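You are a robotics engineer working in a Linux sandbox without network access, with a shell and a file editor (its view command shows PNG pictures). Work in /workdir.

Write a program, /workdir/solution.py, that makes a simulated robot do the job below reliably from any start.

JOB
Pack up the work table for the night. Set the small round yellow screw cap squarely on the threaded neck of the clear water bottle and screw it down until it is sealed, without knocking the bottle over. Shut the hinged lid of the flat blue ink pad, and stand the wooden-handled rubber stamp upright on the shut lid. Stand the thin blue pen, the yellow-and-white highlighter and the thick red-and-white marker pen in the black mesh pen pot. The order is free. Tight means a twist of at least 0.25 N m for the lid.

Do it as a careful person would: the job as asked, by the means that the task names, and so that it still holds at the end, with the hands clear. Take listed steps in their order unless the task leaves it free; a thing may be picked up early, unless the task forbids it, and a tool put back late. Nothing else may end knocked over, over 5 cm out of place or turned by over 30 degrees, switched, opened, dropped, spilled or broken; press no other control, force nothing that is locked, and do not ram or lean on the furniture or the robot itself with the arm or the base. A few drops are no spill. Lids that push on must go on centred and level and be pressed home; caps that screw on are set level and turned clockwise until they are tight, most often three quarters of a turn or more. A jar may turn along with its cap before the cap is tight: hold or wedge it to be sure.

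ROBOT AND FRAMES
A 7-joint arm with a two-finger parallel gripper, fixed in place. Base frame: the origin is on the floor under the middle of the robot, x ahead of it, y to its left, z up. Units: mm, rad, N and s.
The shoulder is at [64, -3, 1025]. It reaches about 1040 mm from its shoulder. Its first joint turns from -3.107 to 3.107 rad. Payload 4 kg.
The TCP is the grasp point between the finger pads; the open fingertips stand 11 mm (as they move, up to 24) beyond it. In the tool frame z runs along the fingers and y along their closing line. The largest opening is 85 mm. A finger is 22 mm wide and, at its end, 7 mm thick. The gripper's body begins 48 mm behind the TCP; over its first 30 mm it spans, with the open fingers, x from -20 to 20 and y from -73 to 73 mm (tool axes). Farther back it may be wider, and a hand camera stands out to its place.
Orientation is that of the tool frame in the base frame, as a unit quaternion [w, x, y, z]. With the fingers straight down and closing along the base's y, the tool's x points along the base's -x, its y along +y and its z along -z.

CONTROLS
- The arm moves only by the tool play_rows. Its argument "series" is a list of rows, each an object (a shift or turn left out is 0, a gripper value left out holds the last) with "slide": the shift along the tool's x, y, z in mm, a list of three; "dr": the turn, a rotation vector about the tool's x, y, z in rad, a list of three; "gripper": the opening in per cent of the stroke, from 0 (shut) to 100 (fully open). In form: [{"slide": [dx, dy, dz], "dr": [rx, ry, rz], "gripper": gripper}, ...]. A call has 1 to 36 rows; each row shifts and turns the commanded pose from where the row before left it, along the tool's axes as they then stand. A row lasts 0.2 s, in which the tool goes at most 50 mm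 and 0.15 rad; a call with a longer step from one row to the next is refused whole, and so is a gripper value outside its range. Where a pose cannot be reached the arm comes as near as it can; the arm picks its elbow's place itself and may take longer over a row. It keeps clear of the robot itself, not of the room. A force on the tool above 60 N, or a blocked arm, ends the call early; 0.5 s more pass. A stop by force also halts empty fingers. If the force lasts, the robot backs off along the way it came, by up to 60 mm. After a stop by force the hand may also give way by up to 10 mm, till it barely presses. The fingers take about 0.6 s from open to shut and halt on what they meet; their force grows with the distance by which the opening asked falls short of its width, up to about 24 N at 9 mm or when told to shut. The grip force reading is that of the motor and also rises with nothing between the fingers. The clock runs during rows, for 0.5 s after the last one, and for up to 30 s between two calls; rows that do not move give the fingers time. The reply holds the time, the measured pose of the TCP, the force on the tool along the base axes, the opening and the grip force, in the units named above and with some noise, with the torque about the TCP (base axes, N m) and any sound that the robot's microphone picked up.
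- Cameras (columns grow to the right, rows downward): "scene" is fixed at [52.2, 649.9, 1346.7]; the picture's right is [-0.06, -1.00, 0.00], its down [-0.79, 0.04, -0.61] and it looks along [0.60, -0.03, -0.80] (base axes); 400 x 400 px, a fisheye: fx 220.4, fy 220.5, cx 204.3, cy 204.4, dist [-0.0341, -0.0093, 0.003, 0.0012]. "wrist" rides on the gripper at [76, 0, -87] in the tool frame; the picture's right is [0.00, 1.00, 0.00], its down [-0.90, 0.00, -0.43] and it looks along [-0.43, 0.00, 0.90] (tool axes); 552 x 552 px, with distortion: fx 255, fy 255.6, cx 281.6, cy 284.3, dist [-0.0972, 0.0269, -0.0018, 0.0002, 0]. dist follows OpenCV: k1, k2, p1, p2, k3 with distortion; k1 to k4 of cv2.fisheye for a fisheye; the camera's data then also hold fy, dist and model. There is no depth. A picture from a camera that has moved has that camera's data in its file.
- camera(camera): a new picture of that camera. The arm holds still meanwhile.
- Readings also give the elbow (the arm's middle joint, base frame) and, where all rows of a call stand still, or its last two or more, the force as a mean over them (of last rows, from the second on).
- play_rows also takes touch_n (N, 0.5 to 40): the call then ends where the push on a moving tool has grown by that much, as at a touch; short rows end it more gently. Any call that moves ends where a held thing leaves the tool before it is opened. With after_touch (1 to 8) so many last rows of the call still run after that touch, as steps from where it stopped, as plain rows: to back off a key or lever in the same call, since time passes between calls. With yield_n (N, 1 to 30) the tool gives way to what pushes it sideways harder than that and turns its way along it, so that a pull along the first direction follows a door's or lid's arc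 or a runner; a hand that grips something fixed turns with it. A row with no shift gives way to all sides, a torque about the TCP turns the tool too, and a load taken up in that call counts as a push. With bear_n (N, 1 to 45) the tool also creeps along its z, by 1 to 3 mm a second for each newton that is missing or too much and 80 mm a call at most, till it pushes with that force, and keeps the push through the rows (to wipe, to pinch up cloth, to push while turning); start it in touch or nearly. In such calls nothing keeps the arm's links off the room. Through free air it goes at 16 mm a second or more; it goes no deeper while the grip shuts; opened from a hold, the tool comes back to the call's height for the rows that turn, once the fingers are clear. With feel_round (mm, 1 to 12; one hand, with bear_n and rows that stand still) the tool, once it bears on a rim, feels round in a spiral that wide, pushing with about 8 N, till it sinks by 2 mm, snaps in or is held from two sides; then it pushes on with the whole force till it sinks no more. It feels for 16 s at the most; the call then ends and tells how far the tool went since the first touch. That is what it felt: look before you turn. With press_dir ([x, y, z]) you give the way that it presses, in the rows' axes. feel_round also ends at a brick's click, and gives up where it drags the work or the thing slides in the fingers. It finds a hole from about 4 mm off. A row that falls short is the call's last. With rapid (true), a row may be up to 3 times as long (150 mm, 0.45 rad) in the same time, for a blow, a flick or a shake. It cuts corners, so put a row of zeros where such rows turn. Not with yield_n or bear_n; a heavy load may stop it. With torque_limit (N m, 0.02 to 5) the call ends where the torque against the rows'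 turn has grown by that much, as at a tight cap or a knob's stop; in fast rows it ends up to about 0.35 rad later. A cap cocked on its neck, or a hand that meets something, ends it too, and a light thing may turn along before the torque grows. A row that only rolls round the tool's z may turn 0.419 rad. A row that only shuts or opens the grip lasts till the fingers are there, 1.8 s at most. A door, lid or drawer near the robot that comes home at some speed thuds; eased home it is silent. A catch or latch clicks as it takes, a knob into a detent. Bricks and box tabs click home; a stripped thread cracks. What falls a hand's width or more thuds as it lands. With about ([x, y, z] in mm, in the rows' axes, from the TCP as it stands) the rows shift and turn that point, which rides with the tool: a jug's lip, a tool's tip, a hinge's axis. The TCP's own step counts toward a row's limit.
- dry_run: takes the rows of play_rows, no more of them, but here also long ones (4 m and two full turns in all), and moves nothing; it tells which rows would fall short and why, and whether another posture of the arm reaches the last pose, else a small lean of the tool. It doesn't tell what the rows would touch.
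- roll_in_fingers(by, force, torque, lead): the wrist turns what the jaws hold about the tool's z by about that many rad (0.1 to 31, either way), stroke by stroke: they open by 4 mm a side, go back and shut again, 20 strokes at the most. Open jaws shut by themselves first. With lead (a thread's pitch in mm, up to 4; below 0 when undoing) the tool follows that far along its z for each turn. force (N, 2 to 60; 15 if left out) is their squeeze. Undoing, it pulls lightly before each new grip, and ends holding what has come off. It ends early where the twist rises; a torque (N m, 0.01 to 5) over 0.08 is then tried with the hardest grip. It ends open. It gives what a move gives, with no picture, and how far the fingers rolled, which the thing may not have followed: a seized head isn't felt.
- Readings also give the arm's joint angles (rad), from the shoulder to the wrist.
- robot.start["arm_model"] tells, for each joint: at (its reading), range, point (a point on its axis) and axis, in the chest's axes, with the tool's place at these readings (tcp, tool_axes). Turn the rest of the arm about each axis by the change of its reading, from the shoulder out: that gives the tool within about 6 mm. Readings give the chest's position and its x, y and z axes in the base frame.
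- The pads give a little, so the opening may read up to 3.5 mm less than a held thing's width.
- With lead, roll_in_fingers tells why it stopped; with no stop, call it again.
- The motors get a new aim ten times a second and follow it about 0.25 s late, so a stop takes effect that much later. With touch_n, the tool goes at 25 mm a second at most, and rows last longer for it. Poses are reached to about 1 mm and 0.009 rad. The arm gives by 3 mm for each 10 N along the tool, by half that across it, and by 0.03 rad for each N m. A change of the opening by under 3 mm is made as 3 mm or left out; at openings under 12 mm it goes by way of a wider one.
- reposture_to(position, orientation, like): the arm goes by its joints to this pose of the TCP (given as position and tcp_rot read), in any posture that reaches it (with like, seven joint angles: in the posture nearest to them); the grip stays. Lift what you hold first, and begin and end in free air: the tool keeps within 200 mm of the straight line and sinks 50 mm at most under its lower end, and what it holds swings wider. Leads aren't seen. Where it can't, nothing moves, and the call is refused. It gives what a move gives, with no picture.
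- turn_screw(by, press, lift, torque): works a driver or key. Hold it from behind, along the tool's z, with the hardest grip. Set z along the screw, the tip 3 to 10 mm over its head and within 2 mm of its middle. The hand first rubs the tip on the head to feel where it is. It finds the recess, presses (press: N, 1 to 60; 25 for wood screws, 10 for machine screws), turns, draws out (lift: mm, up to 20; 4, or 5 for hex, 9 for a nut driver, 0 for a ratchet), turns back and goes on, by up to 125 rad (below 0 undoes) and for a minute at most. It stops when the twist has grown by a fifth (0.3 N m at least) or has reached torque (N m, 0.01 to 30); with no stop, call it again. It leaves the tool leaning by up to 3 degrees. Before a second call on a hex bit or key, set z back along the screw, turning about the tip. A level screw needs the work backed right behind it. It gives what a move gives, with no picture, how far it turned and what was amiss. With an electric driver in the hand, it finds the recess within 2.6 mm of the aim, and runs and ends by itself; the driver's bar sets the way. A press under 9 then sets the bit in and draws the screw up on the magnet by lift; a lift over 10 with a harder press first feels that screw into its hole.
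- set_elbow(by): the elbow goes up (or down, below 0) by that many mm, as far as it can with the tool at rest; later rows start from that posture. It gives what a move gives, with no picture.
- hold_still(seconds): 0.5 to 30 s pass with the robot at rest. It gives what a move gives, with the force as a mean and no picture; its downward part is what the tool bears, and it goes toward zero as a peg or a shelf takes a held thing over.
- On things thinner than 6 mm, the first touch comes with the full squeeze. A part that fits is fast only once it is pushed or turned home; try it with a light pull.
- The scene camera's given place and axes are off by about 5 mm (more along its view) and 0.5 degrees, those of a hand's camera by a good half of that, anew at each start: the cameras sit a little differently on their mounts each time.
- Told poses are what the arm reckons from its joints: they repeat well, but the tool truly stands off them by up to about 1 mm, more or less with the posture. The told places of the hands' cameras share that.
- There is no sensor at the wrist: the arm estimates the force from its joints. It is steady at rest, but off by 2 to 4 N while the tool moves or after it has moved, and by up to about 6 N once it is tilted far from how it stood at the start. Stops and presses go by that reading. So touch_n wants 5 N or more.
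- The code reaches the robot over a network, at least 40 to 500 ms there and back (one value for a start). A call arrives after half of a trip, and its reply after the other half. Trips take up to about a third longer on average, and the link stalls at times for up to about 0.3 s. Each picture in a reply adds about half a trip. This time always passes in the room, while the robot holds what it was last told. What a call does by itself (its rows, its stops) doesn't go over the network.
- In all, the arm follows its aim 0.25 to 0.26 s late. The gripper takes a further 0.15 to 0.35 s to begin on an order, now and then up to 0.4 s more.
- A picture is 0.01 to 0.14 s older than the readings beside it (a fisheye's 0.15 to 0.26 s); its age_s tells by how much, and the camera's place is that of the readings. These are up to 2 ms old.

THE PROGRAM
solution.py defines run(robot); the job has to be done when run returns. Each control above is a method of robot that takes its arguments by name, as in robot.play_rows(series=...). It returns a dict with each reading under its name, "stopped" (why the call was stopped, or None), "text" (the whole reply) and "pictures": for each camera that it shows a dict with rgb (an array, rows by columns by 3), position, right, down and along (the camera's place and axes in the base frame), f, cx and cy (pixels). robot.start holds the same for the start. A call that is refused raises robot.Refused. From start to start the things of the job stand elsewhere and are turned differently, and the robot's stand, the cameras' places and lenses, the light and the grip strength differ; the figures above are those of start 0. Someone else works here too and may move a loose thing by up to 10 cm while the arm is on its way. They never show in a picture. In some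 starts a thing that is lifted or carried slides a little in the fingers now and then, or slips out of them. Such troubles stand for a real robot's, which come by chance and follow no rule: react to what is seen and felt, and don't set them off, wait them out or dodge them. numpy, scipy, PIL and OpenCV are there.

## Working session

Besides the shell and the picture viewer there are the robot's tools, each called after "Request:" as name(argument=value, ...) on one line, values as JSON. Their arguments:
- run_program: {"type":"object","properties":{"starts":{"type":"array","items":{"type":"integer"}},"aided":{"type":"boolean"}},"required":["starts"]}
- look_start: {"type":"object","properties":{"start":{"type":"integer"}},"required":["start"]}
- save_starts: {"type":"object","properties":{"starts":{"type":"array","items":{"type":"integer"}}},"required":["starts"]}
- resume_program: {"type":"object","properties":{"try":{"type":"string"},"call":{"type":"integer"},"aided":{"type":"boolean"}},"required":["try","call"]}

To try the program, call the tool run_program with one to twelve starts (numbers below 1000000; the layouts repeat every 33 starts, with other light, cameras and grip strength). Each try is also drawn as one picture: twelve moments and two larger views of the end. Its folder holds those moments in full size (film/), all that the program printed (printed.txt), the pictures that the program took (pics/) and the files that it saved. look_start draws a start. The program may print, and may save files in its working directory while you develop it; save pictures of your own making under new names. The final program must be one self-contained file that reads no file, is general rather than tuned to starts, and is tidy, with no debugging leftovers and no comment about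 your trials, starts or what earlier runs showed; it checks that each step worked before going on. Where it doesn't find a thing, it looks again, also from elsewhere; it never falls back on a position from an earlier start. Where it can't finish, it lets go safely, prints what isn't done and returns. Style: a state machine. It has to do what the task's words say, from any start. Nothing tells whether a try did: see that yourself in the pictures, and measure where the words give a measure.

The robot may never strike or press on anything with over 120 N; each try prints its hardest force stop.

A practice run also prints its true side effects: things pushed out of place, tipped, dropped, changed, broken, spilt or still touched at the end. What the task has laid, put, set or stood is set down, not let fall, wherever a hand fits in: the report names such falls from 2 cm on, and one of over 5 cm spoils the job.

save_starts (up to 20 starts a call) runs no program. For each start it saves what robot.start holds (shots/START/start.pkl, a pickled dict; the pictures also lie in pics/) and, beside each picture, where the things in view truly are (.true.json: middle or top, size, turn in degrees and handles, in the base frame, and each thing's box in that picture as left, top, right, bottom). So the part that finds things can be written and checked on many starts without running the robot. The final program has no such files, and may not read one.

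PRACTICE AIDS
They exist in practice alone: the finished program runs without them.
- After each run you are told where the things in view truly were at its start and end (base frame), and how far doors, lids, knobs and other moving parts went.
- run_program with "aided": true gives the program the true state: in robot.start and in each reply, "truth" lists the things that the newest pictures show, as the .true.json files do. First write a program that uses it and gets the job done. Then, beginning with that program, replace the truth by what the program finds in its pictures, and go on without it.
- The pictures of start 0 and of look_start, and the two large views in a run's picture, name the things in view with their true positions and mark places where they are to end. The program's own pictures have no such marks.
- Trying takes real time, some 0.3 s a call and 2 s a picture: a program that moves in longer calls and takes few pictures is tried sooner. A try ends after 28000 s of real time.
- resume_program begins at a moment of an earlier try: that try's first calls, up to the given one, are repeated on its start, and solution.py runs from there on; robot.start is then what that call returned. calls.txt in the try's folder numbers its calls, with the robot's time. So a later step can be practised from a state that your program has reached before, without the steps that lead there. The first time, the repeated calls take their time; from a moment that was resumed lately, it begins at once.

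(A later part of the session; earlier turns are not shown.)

Request:
run_program(starts=[1,12], aided=true)

```text
start 1: the program ran to its end; ended at 14 s after 6 calls; force stops 0; side effects: none; picture: runs/015_start1/film.png
truly, at the start (base frame, mm): water bottle middle [455.0, 8.0, 886.0], turned 70.0 degrees; ink pad lid middle [545.0, 455.0, 822.0], turned to 110.0 degrees (shut 0.0, open 180.0); rubber stamp middle [691.0, 267.0, 817.0], turned -96.0 degrees; ink pad middle [496.0, 477.0, 786.0], turned -114.0 degrees; pen middle [582.0, 78.0, 785.0], turned 177.0 degrees; pen pot middle [757.0, 2.0, 829.0], turned 97.0 degrees; highlighter middle [590.0, -97.0, 788.0], turned 0.0 degrees; marker pen middle [491.0, -151.0, 789.0], turned 0.0 degrees; marker pen cap middle [492.0, -99.0, 789.0], turned 0.0 degrees; lid middle [560.0, 200.0, 786.0], turned -90.0 degrees
truly, at the end (base frame, mm): water bottle middle [455.0, 8.0, 886.0], turned 70.0 degrees; ink pad lid middle [545.0, 455.0, 822.0], turned to 110.0 degrees (shut 0.0, open 180.0); rubber stamp middle [691.0, 267.0, 817.0], turned -96.0 degrees; ink pad middle [496.0, 477.0, 786.0], turned -114.0 degrees; pen middle [582.0, 78.0, 785.0], turned 177.0 degrees; pen pot middle [757.0, 2.0, 829.0], turned 97.0 degrees; highlighter middle [590.0, -97.0, 788.0], turned 0.0 degrees; marker pen middle [491.0, -151.0, 789.0], turned 0.0 degrees
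truly, parts that move: ink pad lid turns from 0 (shut) to 180 (open) degrees: 110 at the start, 110 to 110 on the way, 110 at the end
Trouble with looking round: the arm has no free way there.
Not done: shutting the ink pad.
Not done: sealing the bottle.
Not done: standing the stamp on the pad.
Not done: standing the marker pen in the pot.
Not done: standing the highlighter in the pot.
Not done: standing the thin pen in the pot.

start 12: the program ran to its end; ended at 15 s after 6 calls; force stops 0; side effects: none; picture: runs/015_start12/film.png
truly, at the start (base frame, mm): water bottle middle [784.0, 201.0, 886.0], turned -150.0 degrees; ink pad lid middle [469.0, 429.0, 822.0], turned to 110.0 degrees (shut 0.0, open 180.0); rubber stamp middle [650.0, 206.0, 817.0], turned 128.0 degrees; ink pad middle [520.0, 444.0, 786.0], turned 106.0 degrees; pen middle [474.0, 6.0, 785.0], turned 110.0 degrees; pen pot middle [714.0, 88.0, 829.0], turned 19.0 degrees; highlighter middle [590.0, -97.0, 788.0], turned 0.0 degrees; marker pen middle [491.0, -151.0, 789.0], turned 0.0 degrees; marker pen cap middle [492.0, -99.0, 789.0], turned 0.0 degrees; highlighter cap middle [591.0, -50.0, 788.0], turned 0.0 degrees
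truly, at the end (base frame, mm): water bottle middle [784.0, 201.0, 886.0], turned -150.0 degrees; ink pad lid middle [469.0, 429.0, 822.0], turned to 110.0 degrees (shut 0.0, open 180.0); rubber stamp middle [650.0, 206.0, 817.0], turned 128.0 degrees; ink pad middle [520.0, 444.0, 786.0], turned 106.0 degrees; pen middle [474.0, 6.0, 785.0], turned 110.0 degrees; pen pot middle [714.0, 88.0, 829.0], turned 19.0 degrees; highlighter middle [590.0, -97.0, 788.0], turned 0.0 degrees; marker pen middle [491.0, -151.0, 789.0], turned 0.0 degrees
truly, parts that move: ink pad lid turns from 0 (shut) to 180 (open) degrees: 110 at the start, 110 to 110 on the way, 110 at the end
Trouble with looking round: the arm has no free way there.
Not done: shutting the ink pad.
Not done: sealing the bottle.
Not done: standing the stamp on the pad.
Not done: standing the marker pen in the pot.
Not done: standing the highlighter in the pot.
Not done: standing the thin pen in the pot.
```

```bash
cd /workdir; ls; ls src dev runs; wc -l src/*.py
```

```text
dev
pics
runs
shots
solution.py
src
start0
tab.py
dev:
base.py
build.py
data.py
debug.py
e1.py
e2.py
e3.py
ed.py
kin.py
mont.py
show.py
sol.py
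t_cal.py
t_cal2.py
t_cal3.py
t_col.py
t_find.py
t_geo.py
x.py

runs:
003_start0
004_start0
005_start0
006_start0
007_start0
008_start0
009_start0
010_start0
011_start0
012_start0
012_start1
012_start10
012_start2
012_start3
012_start4
012_start5
012_start6
012_start7
012_start8
012_start9
013_start43
014_start0
015_start1
015_start12

src:
00_head.py
10_geometry.py
20_arm.py
30_planner.py
40_camera.py
50_things.py
60_finding.py
70_scene.py
80_job.py
   24 src/00_head.py
   81 src/10_geometry.py
  183 src/20_arm.py
  153 src/30_planner.py
  142 src/40_camera.py
   89 src/50_things.py
  166 src/60_finding.py
  149 src/70_scene.py
  395 src/80_job.py
 1382 total
```

```bash
cd /workdir; cat src/00_head.py src/10_geometry.py src/20_arm.py src/30_planner.py
```

```text
"""Pack up the work table: cap on the bottle, stamp on the shut ink pad, pens in the pot.

The hand camera is calibrated against the table top, and each thing is found by fitting its
shape to the colours in the pictures. A state machine then works through the job: it looks
again just before every grasp and every set-down, and checks each step before it goes on.
Units are mm, rad and N, in the base frame unless a name says otherwise.
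"""
import itertools
import math
from dataclasses import dataclass, replace

import cv2
import numpy as np
from scipy.ndimage import distance_transform_edt
from scipy.optimize import least_squares, minimize
from scipy.spatial.transform import Rotation

UP = np.array([0.0, 0.0, 1.0])


class Trouble(Exception):
    """A step did not work; the state machine decides what comes next."""


# ---------------------------------------------------------------------------- geometry

def turn(vector):
    return Rotation.from_rotvec(vector).as_matrix()


def turn_between(first, second):
    """The rotation vector, in base axes, that takes one orientation to another."""
    return Rotation.from_matrix(second @ np.swapaxes(first, -1, -2)).as_rotvec()


def level(heading):
    """The level unit vector with this heading."""
    return np.array([math.cos(heading), math.sin(heading), 0.0])


def at_height(place, z):
    return np.array([place[0], place[1], z], float)


def apart(first, second):
    """The level distance between two places."""
    return math.hypot(first[0] - second[0], first[1] - second[1])


def bearing(place):
    return math.atan2(place[1], place[0])


def aimed(heading, tilt=0.0):
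    """Fingers down, the camera on the side of heading, the tips leaning that way by tilt."""
    upright = np.column_stack([level(heading), level(heading - math.pi / 2), -UP])
    return upright @ turn([0.0, tilt, 0.0])


@dataclass(frozen=True)
class Pose:
    p: np.ndarray
    R: np.ndarray

    @staticmethod
    def putting(tool_point, place, R):
        """The pose with orientation R that brings a point of the tool to a place."""
        return Pose(np.asarray(place, float) - R @ np.asarray(tool_point, float), R)

    def to_base(self, points):
        return np.asarray(points, float) @ self.R.T + self.p

    def to_tool(self, points):
        return (np.asarray(points, float) - self.p) @ self.R

    def carrying(self, inner):
        """Where something is that has the pose inner in these axes."""
        return Pose(self.to_base(inner.p), self.R @ inner.R)

    def seeing(self, other):
        """Another pose, in these axes."""
        return Pose(self.to_tool(other.p), self.R.T @ other.R)

    def shifted(self, by):
        return Pose(self.p + by, self.R)

    def raised(self, by):
        return self.shifted(by * UP)

    def backed(self, by):
        return self.shifted(-by * self.R[:, 2])

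    def swung(self, vector, about):
        rotation = turn(vector)
        return Pose(about + rotation @ (self.p - about), rotation @ self.R)

    def towards(self, other, share):
        return Pose(self.p + share * (other.p - self.p),
                    turn(share * turn_between(self.R, other.R)) @ self.R)

    def off(self, other):
        """The distance and the angle to another pose."""
        return np.linalg.norm(other.p - self.p), np.linalg.norm(turn_between(self.R, other.R))


# ---------------------------------------------------------------------------- the arm

STROKE = 85.0
FINGER_HALF_WIDTH = 11.0
PALM = np.array([0.0, 0.0, -48.0])
PALM_HALF_WIDTH = 20.0
HAND_CAMERA = np.array([76.0, 0.0, -87.0])


def fingertip(width):
    """How far the fingertips stand beyond the TCP: they move on an arc as they close."""
    return 11.0 + 0.935 * (math.sqrt(57.15 ** 2 - (width / 2 - 4.9) ** 2) - 43.04)


def lowest_corner(width, tilt):
    """The middle between the two lowest fingertip corners of a leaning hand, in tool axes."""
    side = 0.0 if abs(tilt) < 1e-3 else -math.copysign(FINGER_HALF_WIDTH, tilt)
    return np.array([side, 0.0, fingertip(width)])


class Kinematics:
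    """Forward and inverse kinematics from the robot's own description, for many postures at once."""

    def __init__(self, start):
        model = start["arm_model"]
        chest, origin = np.array(start["chest axes"]).T, np.array(start["chest position"])
        self.axes = np.array(model["axis"]) @ chest.T
        self.axes /= np.linalg.norm(self.axes, axis=1)[:, None]
        self.points = np.array(model["point"]) @ chest.T + origin
        self.readings = np.array(model["at"])
        self.limits = np.array(model["range"])
        self.tcp = chest @ model["tcp"] + origin
        self.tool = chest @ np.array(model["tool_axes"]).T
        tcp, tool, joints, _ = (part[0] for part in self.forward(np.zeros((1, 7))))
        self.straight_tool = tool
        self.shoulder = at_height(joints[0], joints[1, 2])
        self.upper_arm, self.forearm, self.hand = np.diff([*joints[[1, 3, 5], 2], tcp[2]])

    def forward(self, q):
        """The TCP, the tool's axes, and each joint's place and axis."""
        R, shift = np.tile(np.eye(3), (len(q), 1, 1)), np.zeros((len(q), 3))
        joints, axes = [], []
        for i, (axis, point) in enumerate(zip(self.axes, self.points)):
            joints.append(R @ point + shift)
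            axes.append(R @ axis)
            R = R @ turn(np.outer(q[:, i] - self.readings[i], axis))
            shift = joints[-1] - R @ point
        return R @ self.tcp + shift, R @ self.tool, np.stack(joints, 1), np.stack(axes, 1)

    def pose(self, q):
        tcp, tool, _, _ = self.forward(q[None])
        return Pose(tcp[0], tool[0])

    def solve(self, p, R, q, steps, keep_elbow=False):
        """The postures nearest to q that reach the poses, and whether they do so with room to spare."""
        for step in range(steps + 1):
            tcp, tool, joints, axes = self.forward(q)
            error = np.hstack([(p - tcp) / 300.0, turn_between(tool, R)])
            if step == steps:
                break
            J = np.concatenate([np.cross(axes, tcp[:, None] - joints) / 300.0, axes], 2)
            if keep_elbow:
                J[:, 2] = 0.0
            gram = np.swapaxes(J, 1, 2) @ J + 3e-4 * np.eye(6)
            change = (J @ np.linalg.solve(gram, error[..., None]))[..., 0]
            q = q + change * np.minimum(1.0, 0.4 / (np.abs(change).max(1) + 1e-9))[:, None]
        within = ((q > self.limits[:, 0] + 0.1) & (q < self.limits[:, 1] - 0.1)).all(1)
        return q, within & (q[:, 3] > 0.3) & (np.abs(error).max(1) < 0.004)

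    def postures(self, p, R, swivel, flip):
        """Elbow-up postures for the poses; swivel sets the elbow aside, flip (1 or -1) bends the wrist."""
        wrist = p - self.hand * R[:, :, 2] - self.shoulder
        a, b = self.upper_arm, self.forearm
        span = np.clip(np.linalg.norm(wrist, axis=1), a - b + 1.0, a + b - 1.0)
        q = np.zeros((len(p), 7))
        q[:, 2] = swivel
        q[:, 3] = np.arccos((span ** 2 - a ** 2 - b ** 2) / (2 * a * b))
        ahead, rise = b * np.sin(q[:, 3]) * np.cos(swivel), a + b * np.cos(q[:, 3])
        aside = -b * np.sin(q[:, 3]) * np.sin(swivel)
        outward = np.sqrt(np.maximum(wrist[:, 0] ** 2 + wrist[:, 1] ** 2 - aside ** 2, 1.0))
        q[:, 0] = np.arctan2(wrist[:, 1], wrist[:, 0]) - np.arctan2(aside, outward)
        q[:, 1] = np.arctan2(outward, wrist[:, 2]) - np.arctan2(ahead, rise)
        forearm = self.forward(q)[1] @ self.straight_tool.T
        M = np.swapaxes(forearm, 1, 2) @ R @ self.straight_tool.T
        q[:, 4] = -np.arctan2(flip * M[:, 1, 2], flip * M[:, 0, 2])
        q[:, 5] = flip * np.arccos(np.clip(M[:, 2, 2], -1.0, 1.0))
        q[:, 6] = -np.arctan2(flip * M[:, 2, 1], -flip * M[:, 2, 0])
        return self.solve(p, R, q, 6, keep_elbow=True)


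class Arm:
    """The robot's controls in terms of poses. It keeps the readings and the pose last commanded."""

    def __init__(self, robot):
        self.robot = robot
        self.read(robot.start)
        self.aim = self.pose
        self.opening = STROKE

    def read(self, reply):
        w, x, y, z = reply["tcp_rot"]
        self.pose = Pose(np.array(reply["position"]), Rotation.from_quat([x, y, z, w]).as_matrix())
        self.q = np.array(reply["joint angles"])
        self.force = np.array(reply.get("mean force", reply["ft_force"]))
        self.torque = np.array(reply["torque"])
        self.width = reply["width"]
        self.stopped = reply["stopped"]
        note(self, reply)  #DEV

    def play(self, poses, **options):
        """Play one row for each pose; tell whether the call was stopped on the way."""
        for first in range(0, len(poses), 36):
            rows = []
            for pose in poses[first:first + 36]:
                rows.append({"slide": self.aim.to_tool(pose.p).tolist(),
                             "dr": (turn_between(self.aim.R, pose.R) @ self.aim.R).tolist()})
                self.aim = pose
            self.read(self.robot.play_rows(series=rows, **options))
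            if self.stopped:
                self.aim = self.pose
                return True
        return False

    def steps_to(self, goal, step):
        distance, angle = self.aim.off(goal)
        count = max(1, math.ceil(distance / step), math.ceil(angle / 0.1))
        return [self.aim.towards(goal, (i + 1) / count) for i in range(count)]

    def check_arrival(self):
        distance, angle = self.pose.off(self.aim)
        if self.stopped or distance > 5.0 or angle > 0.04:
            self.aim = self.pose
            raise Trouble("the hand did not get where it was sent")

    def move(self, goal, step=25.0):
        """Go in a straight line through free air."""
        self.play(self.steps_to(goal, step))
        self.check_arrival()

    def move_exactly(self, goal, step=25.0):
        self.move(goal, step)
        for _ in range(3):
            if self.pose.off(goal)[0] < 0.7:
                break
            self.aim = self.aim.towards(self.pose, 0.6)
            self.move(goal)

    def withdraw(self, by, step=12.0):
        """Leave a contact by this shift, and take the commanded pose from the readings again."""
        self.play(self.steps_to(self.aim.shifted(by), step) + [self.aim.shifted(by)])
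        self.aim = self.pose

    def feel_to(self, goal, force=6.0, step=3.0):
        """Go gently towards goal; tell whether something was touched on the way."""
        return self.play(self.steps_to(goal, step), touch_n=force)

    def bear(self, force, poses):
        """Go through the poses while pushing straight down."""
        return self.play(poses, bear_n=force, press_dir=(-UP @ self.aim.R).tolist())

    def open_to(self, opening):
        if abs(opening - self.opening) > 0.5:
            rows = [{"gripper": 100.0 * min(opening, STROKE) / STROKE}] * 2
            self.read(self.robot.play_rows(series=rows))
            self.opening = opening

    def shut(self):
        self.open_to(0.0)

    def rest(self, seconds=0.5):
        self.read(self.robot.hold_still(seconds=seconds))

    def take_posture(self, q, pose):
        x, y, z, w = Rotation.from_matrix(pose.R).as_quat().tolist()
        try:
            self.read(self.robot.reposture_to(position=pose.p.tolist(), orientation=[w, x, y, z],
                                              like=q.tolist()))
        except self.robot.Refused as refusal:
            raise Trouble(f"the arm refused a posture ({refusal})") from None
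        self.aim = pose
        self.check_arrival()


# ---------------------------------------------------------------------------- keeping clear

CLUTTER_HEIGHT = 35.0
UNSEEN_HEIGHT = 320.0
POSSIBLE_SHIFT = 100.0
NO_LOAD = np.zeros((0, 4))


def finger_balls(width):
    """Balls (x, y, z, radius in tool axes) that cover the fingers and their links."""
    tip, half = fingertip(width), width / 2
    one = [(-6, half + 4, tip - 5, 5.5), (6, half + 4, tip - 5, 5.5), (0, half + 5, tip - 18, 11),
           (0, half + 12, tip - 38, 15), (0, half / 2 + 33, -45, 18), (0, 52, -68, 20)]
    return np.array([(x, side * y, z, r) for x, y, z, r in one for side in (-1, 1)])


BODY_BALLS = np.array([(0, 0, -72, 26), (0, 0, -105, 44), (0, 0, -145, 58), (0, 0, -190, 52),
                       (0, 0, -235, 48), (0, 0, -275, 48), (0, 0, -310, 52), (52, 0, -100, 18),
                       (80, -22, -98, 20), (80, 0, -98, 20), (80, 22, -98, 20)], float)


@dataclass
class Plan:
    """A way of doing a step: the poses to go through in straight lines, and the posture to begin in."""
    poses: list
    cost: float = 0.0
    detail: object = None
    posture: np.ndarray = None
    room: float = 0.0


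class Planner:
    """Chooses postures and joint-space routes that keep the arm off the things on the table."""

    def __init__(self, kinematics, table):
        self.kinematics = kinematics
        self.table = table
        self.fence = np.inf
        self.random = np.random.default_rng(0)

    def balls(self, q, width, load):
        """The balls of the fingers and their load, then those of the hand's body and the forearm."""
        tcp, tool, joints, _ = self.kinematics.forward(q)
        hand = np.vstack([finger_balls(width), load, BODY_BALLS])
        centres = tcp[:, None] + hand[:, :3] @ np.swapaxes(tool, 1, 2)
        shares = np.array([0.2, 0.4, 0.6, 0.8, 1.0])[:, None]
        forearm = joints[:, None, 5] + shares * (joints[:, None, 3] - joints[:, None, 5])
        return np.hstack([centres, forearm]), np.r_[hand[:, 3], [50.0] * 5], len(hand) - len(BODY_BALLS)

    def room(self, q, width, load, posts, travelling=False):
        """The least gap, in each posture, to the upright cylinders in posts (x, y, radius, top).

        Low clutter counts too; the fingers may come down among it, except while travelling.
        Behind the fence, where none of the job's things are, there may be tall clutter.
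        """
        centres, radii, fingers = self.balls(q, width, load)
        gaps = centres[..., 2] - radii - self.table - CLUTTER_HEIGHT
        if not travelling:
            gaps[:, :fingers] = np.inf
        gaps[:, fingers:] += 0.0 if travelling else 10.0
        gaps = np.minimum(gaps, np.maximum(self.fence - centres[..., 0],
                                           centres[..., 2] - self.table - UNSEEN_HEIGHT) - radii)
        for x, y, radius, top in posts:
            beside = np.hypot(centres[..., 0] - x, centres[..., 1] - y) - radius
            above = centres[..., 2] - top
            outside = np.hypot(np.maximum(beside, 0.0), np.maximum(above, 0.0))
            gaps = np.minimum(gaps, outside + np.minimum(np.maximum(beside, above), 0.0) - radii)
        return gaps.min(1)

    def rank(self, plans, width, posts, load=NO_LOAD, q_now=None, least_room=4.0):
        """The plans that can be carried out, with their postures, the best first."""
        variants = [(swivel, flip) for swivel in (0.0, -0.7, 0.7) for flip in (1.0, -1.0)]
        swivel, flip = np.tile(variants, (len(plans), 1)).T
        which = np.repeat(np.arange(len(plans)), len(variants))
        p = np.array([[pose.p for pose in plan.poses] for plan in plans])
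        R = np.array([[pose.R for pose in plan.poses] for plan in plans])
        first, good = self.kinematics.postures(p[which, 0], R[which, 0], swivel, flip)
        q, room, strain = first, np.full(len(first), np.inf), np.zeros(len(first))
        for i in range(p.shape[1]):
            which, first, q, room, strain = (part[good] for part in (which, first, q, room, strain))
            if not len(q):
                return []
            q, good = self.kinematics.solve(p[which, i], R[which, i], q, 4)
            room = np.minimum(room, self.room(q, width, load, posts))
            good &= (room > least_room) & (np.abs(q[:, 5]) > 0.2)
            near_limit = np.maximum(np.abs(q) - self.kinematics.limits[:, 1] + 0.45, 0.0).sum(1)
            near_singular = np.maximum(0.6 - np.abs(q[:, [3, 5]]), 0.0).sum(1)
            strain = np.maximum(strain, 3.0 * near_limit + 2.0 * near_singular)
        cost = strain + 0.5 * np.abs(first[:, 2]) + 4.0 * np.exp(-room / 15.0)
        if q_now is not None:
            cost += 0.25 * np.abs(first - q_now).max(1)
        ranked = [replace(plans[which[i]], cost=plans[which[i]].cost + cost[i], posture=first[i], room=room[i])
                  for i in np.flatnonzero(good)]
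        return sorted(ranked, key=lambda plan: plan.cost)

    def lifted(self, q, by):
        """A posture like q with the hand higher, drawn in as far as the arm's reach demands."""
        pose = self.kinematics.pose(q)
        inward = np.outer(np.arange(0.0, 201.0, 40.0), -level(bearing(pose.p)))
        count = len(inward)
        found, good = self.kinematics.solve(pose.p + by * UP + inward, np.tile(pose.R, (count, 1, 1)),
                                            np.tile(q, (count, 1)), 12, keep_elbow=True)
        return found[np.argmax(good)] if good.any() else None

    @staticmethod
    def between(first, second, step=0.03):
        return np.linspace(first, second, 2 + int(np.abs(second - first).max() / step))

    def route_cost(self, stops, width, load, posts, margin):
        """Time on the way, plus a price for passing low where a thing may have been moved to."""
        q = np.vstack([self.between(a, b) for a, b in zip(stops, stops[1:])])
        posts = [post for post in posts if post[3] > self.table + CLUTTER_HEIGHT]
        room = self.room(q, width, load, posts, travelling=True)
        walked = np.r_[0.0, np.cumsum(np.abs(np.diff(q, axis=0)).max(1))]
        wanted = np.minimum(margin, np.minimum(room[0] - 3.0 + 40.0 * walked,
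                                               room[-1] - 3.0 + 40.0 * (walked[-1] - walked)))
        if (room < wanted).any():
            return np.inf
        widened = [(x, y, radius + POSSIBLE_SHIFT, top) for x, y, radius, top in posts]
        exposed = np.clip(1.0 - self.room(q, width, load, widened, travelling=True) / 15.0, 0.0, 4.0)
        path = np.linalg.norm(np.diff(self.kinematics.forward(q)[0], axis=0), axis=1)
        return walked[-1] + 0.15 * len(stops) + 0.004 * (exposed[1:] * path).sum()

    def route(self, start, goal, width, load, posts):
        """The postures to stop at on a free way from start to goal, each a short hop from the last; or None."""
        rises = [[[]] + [[q] for q in (self.lifted(end, by) for by in (90.0, 180.0, 270.0)) if q is not None]
                 for end in (start, goal)]
        ways = [[start, *up, *down, goal] for up, down in itertools.product(*rises)]
        for margin in (30.0, 30.0, 20.0, 12.0):
            costs = [self.route_cost(stops, width, load, posts, margin) for stops in ways]
            if min(costs) < np.inf:
                stops = ways[int(np.argmin(costs))]
                return [q for a, b in zip(stops, stops[1:]) for q in self.hops(a, b)]
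            ways = [[start, *rises[0][self.random.integers(len(rises[0]))], self.detour(start, goal),
                     *rises[1][self.random.integers(len(rises[1]))], goal] for _ in range(40)]
        return None

    def detour(self, start, goal):
        """A random posture between two others, with the arm drawn up."""
        q = start + self.random.uniform(0.2, 0.8) * (goal - start) + self.random.normal(0.0, 0.2, 7)
        q[1], q[3] = self.random.uniform(-0.1, 0.4), self.random.uniform(0.9, 1.7)
        return np.clip(q, self.kinematics.limits[:, 0] + 0.15, self.kinematics.limits[:, 1] - 0.15)

    def hops(self, start, goal):
        """Split a joint move until the TCP stays near a straight line in each part, as the arm requires."""
        path = self.kinematics.forward(self.between(start, goal, 0.1))[0]
        bulge = np.linalg.norm(path - np.linspace(path[0], path[-1], len(path)), axis=1).max()
        if bulge < 120.0 and path[:, 2].min() > min(path[0, 2], path[-1, 2]) - 25.0:
            return [goal]
        middle = (start + goal) / 2
        return self.hops(start, middle) + self.hops(middle, goal)
```

```bash
cd /workdir; cat src/40_camera.py src/50_things.py src/60_finding.py
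```

```text
# ---------------------------------------------------------------------------- the hand camera

def box(x, y, z):
    """The corners of a box, given its range along each axis."""
    return np.array(list(itertools.product(x, y, z)), float)


def fill_outline(canvas, pixels, value):
    """Fill the convex outline of some points, placed to a sixteenth of a pixel."""
    outline = cv2.convexHull(np.rint(np.clip(pixels, -4000, 4000) * 16).astype(np.int32))
    cv2.fillConvexPoly(canvas, outline, value, cv2.LINE_8, 4)


def sample(picture, pixels):
    """The values of a picture at these pixels; zero outside it."""
    u, v = (pixels[..., i].astype(np.float32).reshape(-1, pixels.shape[-2]) for i in (0, 1))
    return cv2.remap(picture, u, v, cv2.INTER_LINEAR).reshape(pixels.shape[:-1] + picture.shape[2:])


def hand_outline(width):
    """Convex pieces, in tool axes, that cover what the camera sees of its own hand."""
    tip, half = fingertip(width), width / 2
    pad = box((-12.0, 12.0), (half - 1.0, half + 9.0), (tip - 40.0, tip + 1.5))
    link = np.vstack([box((-15.0, 15.0), (half + 3.0, half + 20.0), (tip - 36.0,)),
                      box((-20.0, 20.0), (half / 2 + 5.0, 76.0), (-52.0, -62.0))])
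    knuckle = np.vstack([box((-21.0, 21.0), (half + 2.0, half + 14.0), (tip - 38.0,)),
                         box((-21.0, 21.0), (2.0, 40.0), (-70.0,))])
    body = np.vstack([box((-21.0, 21.0), (-42.0, 42.0), (-47.0,)), box((-40.0, 42.0), (-76.0, 76.0), (-88.0,))])
    return [body] + [piece * (1, side, 1) for piece in (pad, link, knuckle) for side in (-1, 1)]


class View:
    """A picture of the hand camera with its lens and its place."""

    def __init__(self, picture, tool, width):
        self.rgb = np.asarray(picture["rgb"])
        self.size = self.rgb.shape[:2]
        self.tool = tool
        self.told = self.camera = Pose(np.array(picture["position"], float),
                                       Rotation.from_matrix(np.column_stack(
                                           [picture[axis] for axis in ("right", "down", "along")])).as_matrix())
        self.focal = np.array([picture["f"], picture.get("fy", picture["f"])])
        self.centre = np.array([picture["cx"], picture["cy"]])
        self.dist = np.array(picture.get("dist", np.zeros(5)), float)
        hand = np.zeros(self.size, np.uint8)
        for piece in hand_outline(width):
            fill_outline(hand, self.project(tool.to_base(piece)), 1)
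        self.free = 1 - cv2.dilate(hand, np.ones((5, 5), np.uint8))
        self.evidence = colour_evidence(self)

    def set_mount(self, mount):
        """Correct the told place by the mount's error: a turn and a shift in the camera's axes."""
        self.camera = Pose(self.told.to_base(mount[3:]), self.told.R @ turn(mount[:3]))

    def project(self, points):
        local = self.camera.to_tool(points)
        depth = np.maximum(local[..., 2], 0.5 * np.hypot(local[..., 0], local[..., 1]) + 1e-6)
        x, y = local[..., 0] / depth, local[..., 1] / depth
        k1, k2, p1, p2, k3 = self.dist
        r2 = x * x + y * y
        scale = 1.0 + r2 * (k1 + r2 * (k2 + r2 * k3)) + 2.0 * (p1 * y + p2 * x)
        return np.stack([x * scale + p2 * r2, y * scale + p1 * r2], -1) * self.focal + self.centre

    def sights(self, pixels):
        """The directions of pixels, in the camera's axes."""
        plain = ((pixels - self.centre) / self.focal).reshape(-1, 1, 2).astype(float)
        flat = cv2.undistortPointsIter(plain, np.eye(3), self.dist, None, None, (cv2.TERM_CRITERIA_COUNT, 12, 0))
        return np.concatenate([flat, np.ones((len(flat), 1, 1))], 2).reshape(pixels.shape[:-1] + (3,))

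    def meet_level(self, sights, z):
        """Where lines of sight come down to the height z."""
        rays = sights @ self.camera.R.T
        return self.camera.p + rays * ((z - self.camera.p[2]) / np.minimum(rays[..., 2:], -0.05))

    def pixel_grid(self, step):
        rows, columns = np.mgrid[0:self.size[0]:step, 0:self.size[1]:step]
        return np.dstack([columns, rows]).astype(float)

    def texture(self, fine, coarse):
        """The picture's detail between two scales, at an even contrast."""
        grey = np.log(self.rgb.astype(np.float32).sum(2) + 30.0)
        detail = cv2.GaussianBlur(grey, (0, 0), fine) - cv2.GaussianBlur(grey, (0, 0), coarse)
        return detail / np.sqrt(cv2.GaussianBlur(detail ** 2, (0, 0), 2.0 * coarse) + 1e-4)


def sweep_for_table(views):
    """The height at which the pictures agree best with each other."""
    textures = [view.texture(3.0, 10.0) * view.free for view in views]
    grid = views[0].pixel_grid(6)
    sights = views[0].sights(grid)
    heights = min(view.camera.p[2] for view in views) - np.arange(250.0, 750.0, 6.0)
    agreement = np.zeros(len(heights))
    for first, second in itertools.combinations(range(len(views)), 2):
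        own = sample(textures[first], grid)
        for i, z in enumerate(heights):
            other = sample(textures[second], views[second].project(views[first].meet_level(sights, z)))
            agreement[i] += (own * other).sum()
    return heights[np.argmax(agreement)]


def match_table(first, second, table):
    """The lines of sight from two views to the same spots on the table top."""
    grid = first.pixel_grid(1)
    into_second = second.project(first.meet_level(first.sights(grid), table))
    shared = cv2.erode(first.free & sample(second.free, into_second), np.ones((21, 21), np.uint8), borderValue=0)
    own, other = (np.clip(128.0 + 45.0 * texture, 0, 255).astype(np.uint8) for texture in
                  (first.texture(1.0, 5.0), sample(second.texture(1.0, 5.0), into_second)))
    spots = cv2.goodFeaturesToTrack(own, 400, 0.02, 10, mask=shared, blockSize=9)
    if spots is None:
        return np.zeros((2, 0, 3))
    found, _, error = cv2.calcOpticalFlowPyrLK(own, other, spots, None, winSize=(21, 21), maxLevel=2)
    back = cv2.calcOpticalFlowPyrLK(other, own, found, None, winSize=(21, 21), maxLevel=2)[0]
    good = (np.linalg.norm(back - spots, axis=2)[:, 0] < 0.3) & (error[:, 0] < 30.0)
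    if not good.any():
        return np.zeros((2, 0, 3))
    there = second.project(first.meet_level(first.sights(found[good, 0]), table))
    return first.sights(spots[good, 0]), second.sights(there)


def calibrate(views):
    """The mount's error and the table's height that make the pictures of the table top agree."""
    spread = np.array([0.005, 0.005, 0.005, 2.5, 2.5, 2.5])
    best = np.r_[np.zeros(6), sweep_for_table(views)]
    for tolerance in (0.01, 0.003, 0.002):
        matches = [(first, second, *match_table(first, second, best[6]))
                   for first, second in itertools.combinations(views, 2)]

        def misfit(guess):
            for view in views:
                view.set_mount(guess[:6] * spread)
            gaps = np.concatenate([(first.meet_level(a, guess[6]) - second.meet_level(b, guess[6]))[:, :2]
                                   / (first.camera.p[2] - guess[6]) for first, second, a, b in matches])
            return np.r_[np.arctan(gaps / tolerance).ravel(), guess[:6]]

        best = least_squares(misfit, best).x
    agreeing = np.sum(np.abs(misfit(best)) < 0.6) // 2
    say("calib", agreeing, best[:3] * spread[:3] * 57.3, best[3:6] * spread[3:], best[6])  #DEV
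    if agreeing < 150:
        raise Trouble("the pictures of the table do not agree")
    return best[:6] * spread, best[6]


# ---------------------------------------------------------------------------- the things

def circle(radius, z, corners=20):
    angles = np.linspace(0.0, 2 * math.pi, corners, endpoint=False)
    return np.column_stack([radius * np.cos(angles), radius * np.sin(angles), np.full(corners, z)])


def turned(*profile):
    """A convex round body about z, from (height, radius) pairs."""
    return np.vstack([circle(radius, z) for z, radius in profile])


def rod(start, end, radius):
    """A round body along x."""
    return turned((start, radius), (end, radius))[:, [2, 0, 1]]


def hoop(inner, outer, bottom, top):
    """A ring about z, as convex pieces."""
    corners = np.stack([circle(radius, z) for radius in (inner, outer) for z in (bottom, top)], 1)
    return list(np.hstack([corners, np.roll(corners, 1, 0)]))


@dataclass(frozen=True, eq=False)
class Thing:
    """What the program knows of a thing, in the thing's own axes."""
    name: str
    pieces: list        # (colour, convex piece) pairs that pictures are compared with
    posts: list         # (x, y, top, radius) of upright cylinders that the hand keeps off
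    radius: float       # half its largest extent
    landmark: float     # the height over the table of the part that is searched for
    sure: float         # the least agreement with the pictures that counts as finding it
    rest: float = 0.0   # the height of its origin over the table
    headings: int = 1   # in how many headings it is searched for

    def at(self, pose):
        return [(colour, pose.to_base(piece)) for colour, piece in self.pieces]

    def posts_at(self, pose):
        posts = np.array(self.posts, float)
        tops = pose.to_base(posts[:, :3])
        return list(np.column_stack([tops[:, :2], posts[:, 3], tops[:, 2] + self.rest]))


def pen(name, length, radius, sure, *bands):
    along = np.linspace(radius - length / 2, length / 2 - radius, 8)
    return Thing(name, [(colour, rod(start, end, radius)) for colour, start, end in bands],
                 [(x, 0.0, 0.0, radius + 1.0) for x in along], length / 2, radius, sure, rest=radius, headings=36)


CAP_RADIUS, CAP_HEIGHT = 16.0, 13.0
NECK_TOP, CAP_SEAT, SEALED_TOP = 213.0, 207.0, 217.0
POT_INSIDE, POT_FLOOR, POT_RIM = 36.0, 7.0, 98.0
KNOB_RADIUS, KNOB_HEIGHT = 13.6, 62.0
PAD_HEIGHT = 15.5
HINGE, LID_REACH, LID_THICKNESS = np.array([0.0, 36.0, 9.0]), 72.0, 6.5

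CAP = Thing("cap", [("yellow", turned((0.0, CAP_RADIUS), (11.5, CAP_RADIUS), (CAP_HEIGHT, 14.5)))],
            [(0, 0, CAP_HEIGHT, CAP_RADIUS)], CAP_RADIUS, landmark=8.0, sure=0.8)
BOTTLE = Thing("bottle", [("yellow", piece) for piece in hoop(14.0, 16.3, 193.0, 198.0)],
               [(0, 0, 170, 33), (0, 0, 190, 25), (0, 0, 220, 17)], 33.0, landmark=196.0, sure=0.35)
POT = Thing("pen pot", [("black", piece) for piece in [turned((0.0, 39.0), (POT_FLOOR, 39.0)),
                                                       *hoop(POT_INSIDE, 40.5, POT_RIM - 5.0, POT_RIM)]],
            [(0, 0, POT_RIM, 41)], 41.0, landmark=5.0, sure=0.55)
STAMP = Thing("stamp", [("maroon", turned((20.0, 6.5), (40.0, 6.5))),
                        ("maroon", turned((38.0, 6.5), (52.0, 11.5), (63.0, KNOB_RADIUS), (70.0, 12.0), (75.0, 6.0)))],
              [(0, 0, 22, 37), (0, 0, 75, 14)], 37.0, landmark=KNOB_HEIGHT, sure=0.6)
SHUT_PAD = Thing("shut ink pad", [("black", box((-55.0, 55.0), (-36.0, 36.0), (0.0, PAD_HEIGHT)))],
                 [(x, y, PAD_HEIGHT, 23) for x in (-38, 0, 38) for y in (-19, 19)],
                 66.0, landmark=9.0, sure=0.55, headings=36)
PAD = replace(SHUT_PAD, name="ink pad", pieces=[("black", box((-55.0, 55.0), (-36.0, 36.0), (0.0, 8.0))),
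                                                ("blue", box((-50.3, 50.3), (-31.0, 31.0), (10.0,)))],
              posts=SHUT_PAD.posts + [(x, 52, 82, 20) for x in (-42, -14, 14, 42)])
HIGHLIGHTER = pen("highlighter", 121.0, 8.5, 0.5, ("yellow", -60.5, -45.0), ("white", -45.0, 11.0), ("yellow", 11.0, 60.5))
MARKER = pen("marker pen", 134.0, 9.0, 0.5, ("red", -67.0, -51.0), ("white", -51.0, 13.0), ("red", 13.0, 67.0))
THIN_PEN = pen("thin pen", 142.0, 5.0, 0.42, ("blue", -62.0, 22.0), ("black", 22.0, 54.0))
PENS = (MARKER, HIGHLIGHTER, THIN_PEN)


def lid_pose(angle):
    """The axes of the pad's lid when it is open by angle: from the hinge, -y runs along it and z out of its back."""
    return Pose(HINGE, turn([-angle, 0.0, 0.0]))


def pad_with_lid(angle):
    lid = lid_pose(angle).to_base(box((-55.0, 55.0), (-LID_REACH, 0.0), (0.0, LID_THICKNESS)))
    return replace(PAD, pieces=PAD.pieces + [("black", lid)])


# ---------------------------------------------------------------------------- finding things

COLOURS = ("yellow", "red", "maroon", "blue", "black", "white")
MAP_STEP = 2.0


def colour_evidence(view):
    """For each colour, how surely each pixel shows it: from -1 to 1, and 0 where the hand hides it."""
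    red, green, blue = np.moveaxis(np.log(view.rgb.astype(np.float32) + 8.0), 2, 0)
    warm, cool = red - green, blue - green
    tint = warm + 0.83 * cool
    wood = (warm > 0.2) & (np.abs(tint) < 0.1) & (view.free > 0)
    light = green - np.median(np.r_[green[wood], [math.log(135.0)] * 2000])
    glare = np.clip((view.rgb[..., 0] - 240.0) / 12.0, 0.0, 1.0)
    tests = {"yellow": [(-tint - 0.13 - 0.09 * glare) / 0.07, (warm + 0.12) / 0.06, (light + 0.9) / 0.2],
             "red": [(tint - 0.5) / 0.2],
             "maroon": [(tint - 0.16) / 0.08, (0.8 - tint) / 0.15],
             "blue": [(cool - warm - 0.15) / 0.15],
             "black": [(-light - 0.18) / 0.12, (0.25 - warm) / 0.08, (0.3 + warm - cool) / 0.1],
             "white": [(light - 0.2) / 0.1, (cool + 0.18) / 0.08, (0.2 - warm) / 0.1]}
    return [(np.clip(np.min(tests[colour], 0), -1.0, 1.0) * view.free).astype(np.float32) for colour in COLOURS]


def paint(size, pieces, pixels, depths):
    """A map of which colour (counted from 1) each pixel should show; near pieces hide far ones."""
    canvas = np.zeros(size, np.uint8)
    for i in np.argsort(depths)[::-1]:
        fill_outline(canvas, pixels[i], COLOURS.index(pieces[i][0]) + 1)
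    return canvas


class Window:
    """The part of a view round a thing, scaled to a handy size, to compare shapes with."""

    def __init__(self, view, pieces):
        self.view = view
        points = np.vstack([piece for _, piece in pieces])
        pixels = view.project(points)
        per_mm = view.focal[0] / np.linalg.norm(points.mean(0) - view.camera.p)
        self.corner = pixels.min(0) - 14.0 * per_mm
        span = pixels.max(0) + 14.0 * per_mm - self.corner
        self.zoom = math.sqrt(20000.0 / span.prod())
        self.blur, self.rim = (1.0 + per_mm) * self.zoom, 5.0 * per_mm * self.zoom
        columns, rows = np.meshgrid(*(np.arange(length * self.zoom) for length in span))
        grid = np.dstack([columns, rows]) / self.zoom + self.corner
        self.free = sample(view.free, grid) > 0
        self.evidence = np.stack([np.zeros(self.free.shape)] + [sample(layer, grid) for layer in view.evidence])
        self.index = np.arange(self.free.size).reshape(self.free.shape)

    def paint(self, pieces):
        points = np.vstack([piece for _, piece in pieces])
        starts = np.cumsum([0] + [len(piece) for _, piece in pieces])
        pixels = np.split((self.view.project(points) - self.corner) * self.zoom, starts[1:-1])
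        middles = np.add.reduceat(points, starts[:-1]) / np.diff(starts)[:, None]
        return paint(self.free.shape, pieces, pixels, np.linalg.norm(middles - self.view.camera.p, axis=1))

    def support(self, pieces):
        """The number of the picture's pixels that speak for this shape, less those against it."""
        return self.evidence.take(self.paint(pieces) * np.int64(self.free.size) + self.index).sum() / self.zoom ** 2

    def in_sight(self, pieces):
        painted = self.paint(pieces) > 0
        return (painted & self.free).sum() / max(painted.sum(), 1)

    def agreement(self, pieces):
        """Near 1 where each part shows its colour and that colour ends at the outline."""
        painted = self.paint(pieces)
        layers = [layer for layer in np.unique(painted[self.free]) if layer]
        if not layers:
            return 0.0
        away, nearest = distance_transform_edt(painted == 0, return_indices=True)
        shown = (self.evidence.take(painted[tuple(nearest)] * np.int64(self.free.size) + self.index) + 1.0) / 2
        inside = [shown[(painted == layer) & self.free].mean() for layer in layers]
        around = shown[(away > self.blur) & (away < self.blur + self.rim) & self.free]
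        return float(np.prod(inside) ** (1.0 / len(inside)) - around.sum() / max(len(around), 1))


def fit(views, shape, start, steps, least_in_sight=0.5, stiffness=0.0):
    """The numbers near start for which shape(numbers) suits the views best, and how well (0 to 1)."""
    start, steps = np.asarray(start, float), np.asarray(steps, float)
    change = np.zeros(len(start))

    def cost(change):
        pieces = shape(start + change * steps)
        return stiffness * (change @ change) - sum(window.support(pieces) for window in windows)

    for size in (1.0, -0.3):
        pieces = shape(start + change * steps)
        windows = [window for window in (Window(view, pieces) for view in views)
                   if window.in_sight(pieces) > least_in_sight]
        if not windows:
            return start, 0.0
        simplex = change + np.vstack([np.zeros(len(start)), size * np.eye(len(start))])
        change = minimize(cost, change, method="Nelder-Mead",
                          options={"initial_simplex": simplex, "xatol": 0.06 * abs(size), "fatol": np.inf}).x
    best = start + change * steps
    agreements = sorted(window.agreement(shape(best)) for window in windows)
    return best, float(np.mean(agreements[len(agreements) // 2:]))


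def template(thing, heading):
    """Weights for each colour's map that pick out the thing as seen from straight above."""
    pieces = thing.at(Pose(np.zeros(3), turn(heading * UP)))
    half = math.ceil((thing.radius + 12.0) / MAP_STEP)
    painted = paint((2 * half + 1,) * 2, pieces, [piece[:, :2] / MAP_STEP + half for _, piece in pieces],
                    [-piece[:, 2].max() for _, piece in pieces])
    around = cv2.dilate(painted, np.ones((9, 9), np.uint8)) > cv2.dilate(painted, np.ones((3, 3), np.uint8))
    around &= painted == 0
    layers = [layer for layer in np.unique(painted) if layer]
    return {layer - 1: ((painted == layer) / np.sum(painted == layer) - around / around.sum()) / len(layers)
            for layer in layers}


def likely_places(thing, views, table, middle, reach, count=4):
    """Places (x, y, heading) within reach of middle where the views, seen from above, look like the thing."""
    offsets = np.arange(-reach - thing.radius, reach + thing.radius, MAP_STEP)
    x, y = np.meshgrid(middle[0] + offsets, middle[1] + offsets)
    pixels = [view.project(np.dstack([x, y, np.full(x.shape, table + thing.landmark)])) for view in views]
    seen = sum(sample(view.free, at).astype(np.float32) for view, at in zip(views, pixels))
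    maps = {layer: sum(sample(view.evidence[layer] + view.free, at) for view, at in zip(views, pixels)) / (seen + 0.5)
            for layer in template(thing, 0.0)}
    headings = np.linspace(0.0, 2 * math.pi, thing.headings, endpoint=False)
    scores = np.stack([sum(cv2.filter2D(maps[layer], -1, weights) for layer, weights in template(thing, heading).items())
                       for heading in headings])
    best, places = np.where(np.hypot(x - middle[0], y - middle[1]) < reach, scores.max(0), 0.0), []
    while len(places) < count and best.max() > 0.12:
        i = np.unravel_index(np.argmax(best), best.shape)
        places.append((x[i], y[i], headings[np.argmax(scores[:, i[0], i[1]])]))
        best[np.hypot(x - x[i], y - y[i]) < 25.0] = 0.0
    return places


@dataclass
class Sighting:
    """Where a thing stands or lies, and how well its shape suits the pictures there."""
    pose: Pose
    agreement: float
    lid: float = 0.0

    @property
    def heading(self):
        return bearing(self.pose.R[:, 0])


def resting(thing, z, x, y, heading=0.0):
    return Pose(np.array([x, y, z + thing.rest]), turn(heading * UP))


def refine(thing, views, z, place):
    """Fit the thing, resting at the height z, to the views, from a place (x, y, heading) near it."""
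    if thing is not PAD:
        free = 2 if thing.headings == 1 else 3
        best, agreement = fit(views, lambda at: thing.at(resting(thing, z, *at)), place[:free], (4.0, 4.0, 0.08)[:free])
        return Sighting(resting(thing, z, *best), agreement)
    fits = [fit(views, lambda at: pad_with_lid(at[3]).at(resting(PAD, z, *at[:3])),
                (*place[:2], place[2] + flip, 1.8), (4.0, 4.0, 0.08, 0.25)) for flip in (0.0, math.pi)]
    best, agreement = max(fits, key=lambda one: one[1])
    return Sighting(resting(PAD, z, *best[:3]), agreement, best[3])


def search(thing, views, z, middle, reach):
    """Sightings of a thing that rests at the height z within reach of middle, the best first."""
    found = [refine(thing, views, z, place) for place in likely_places(thing, views, z, middle, reach)]
    return sorted(found, key=lambda sighting: -sighting.agreement)
```

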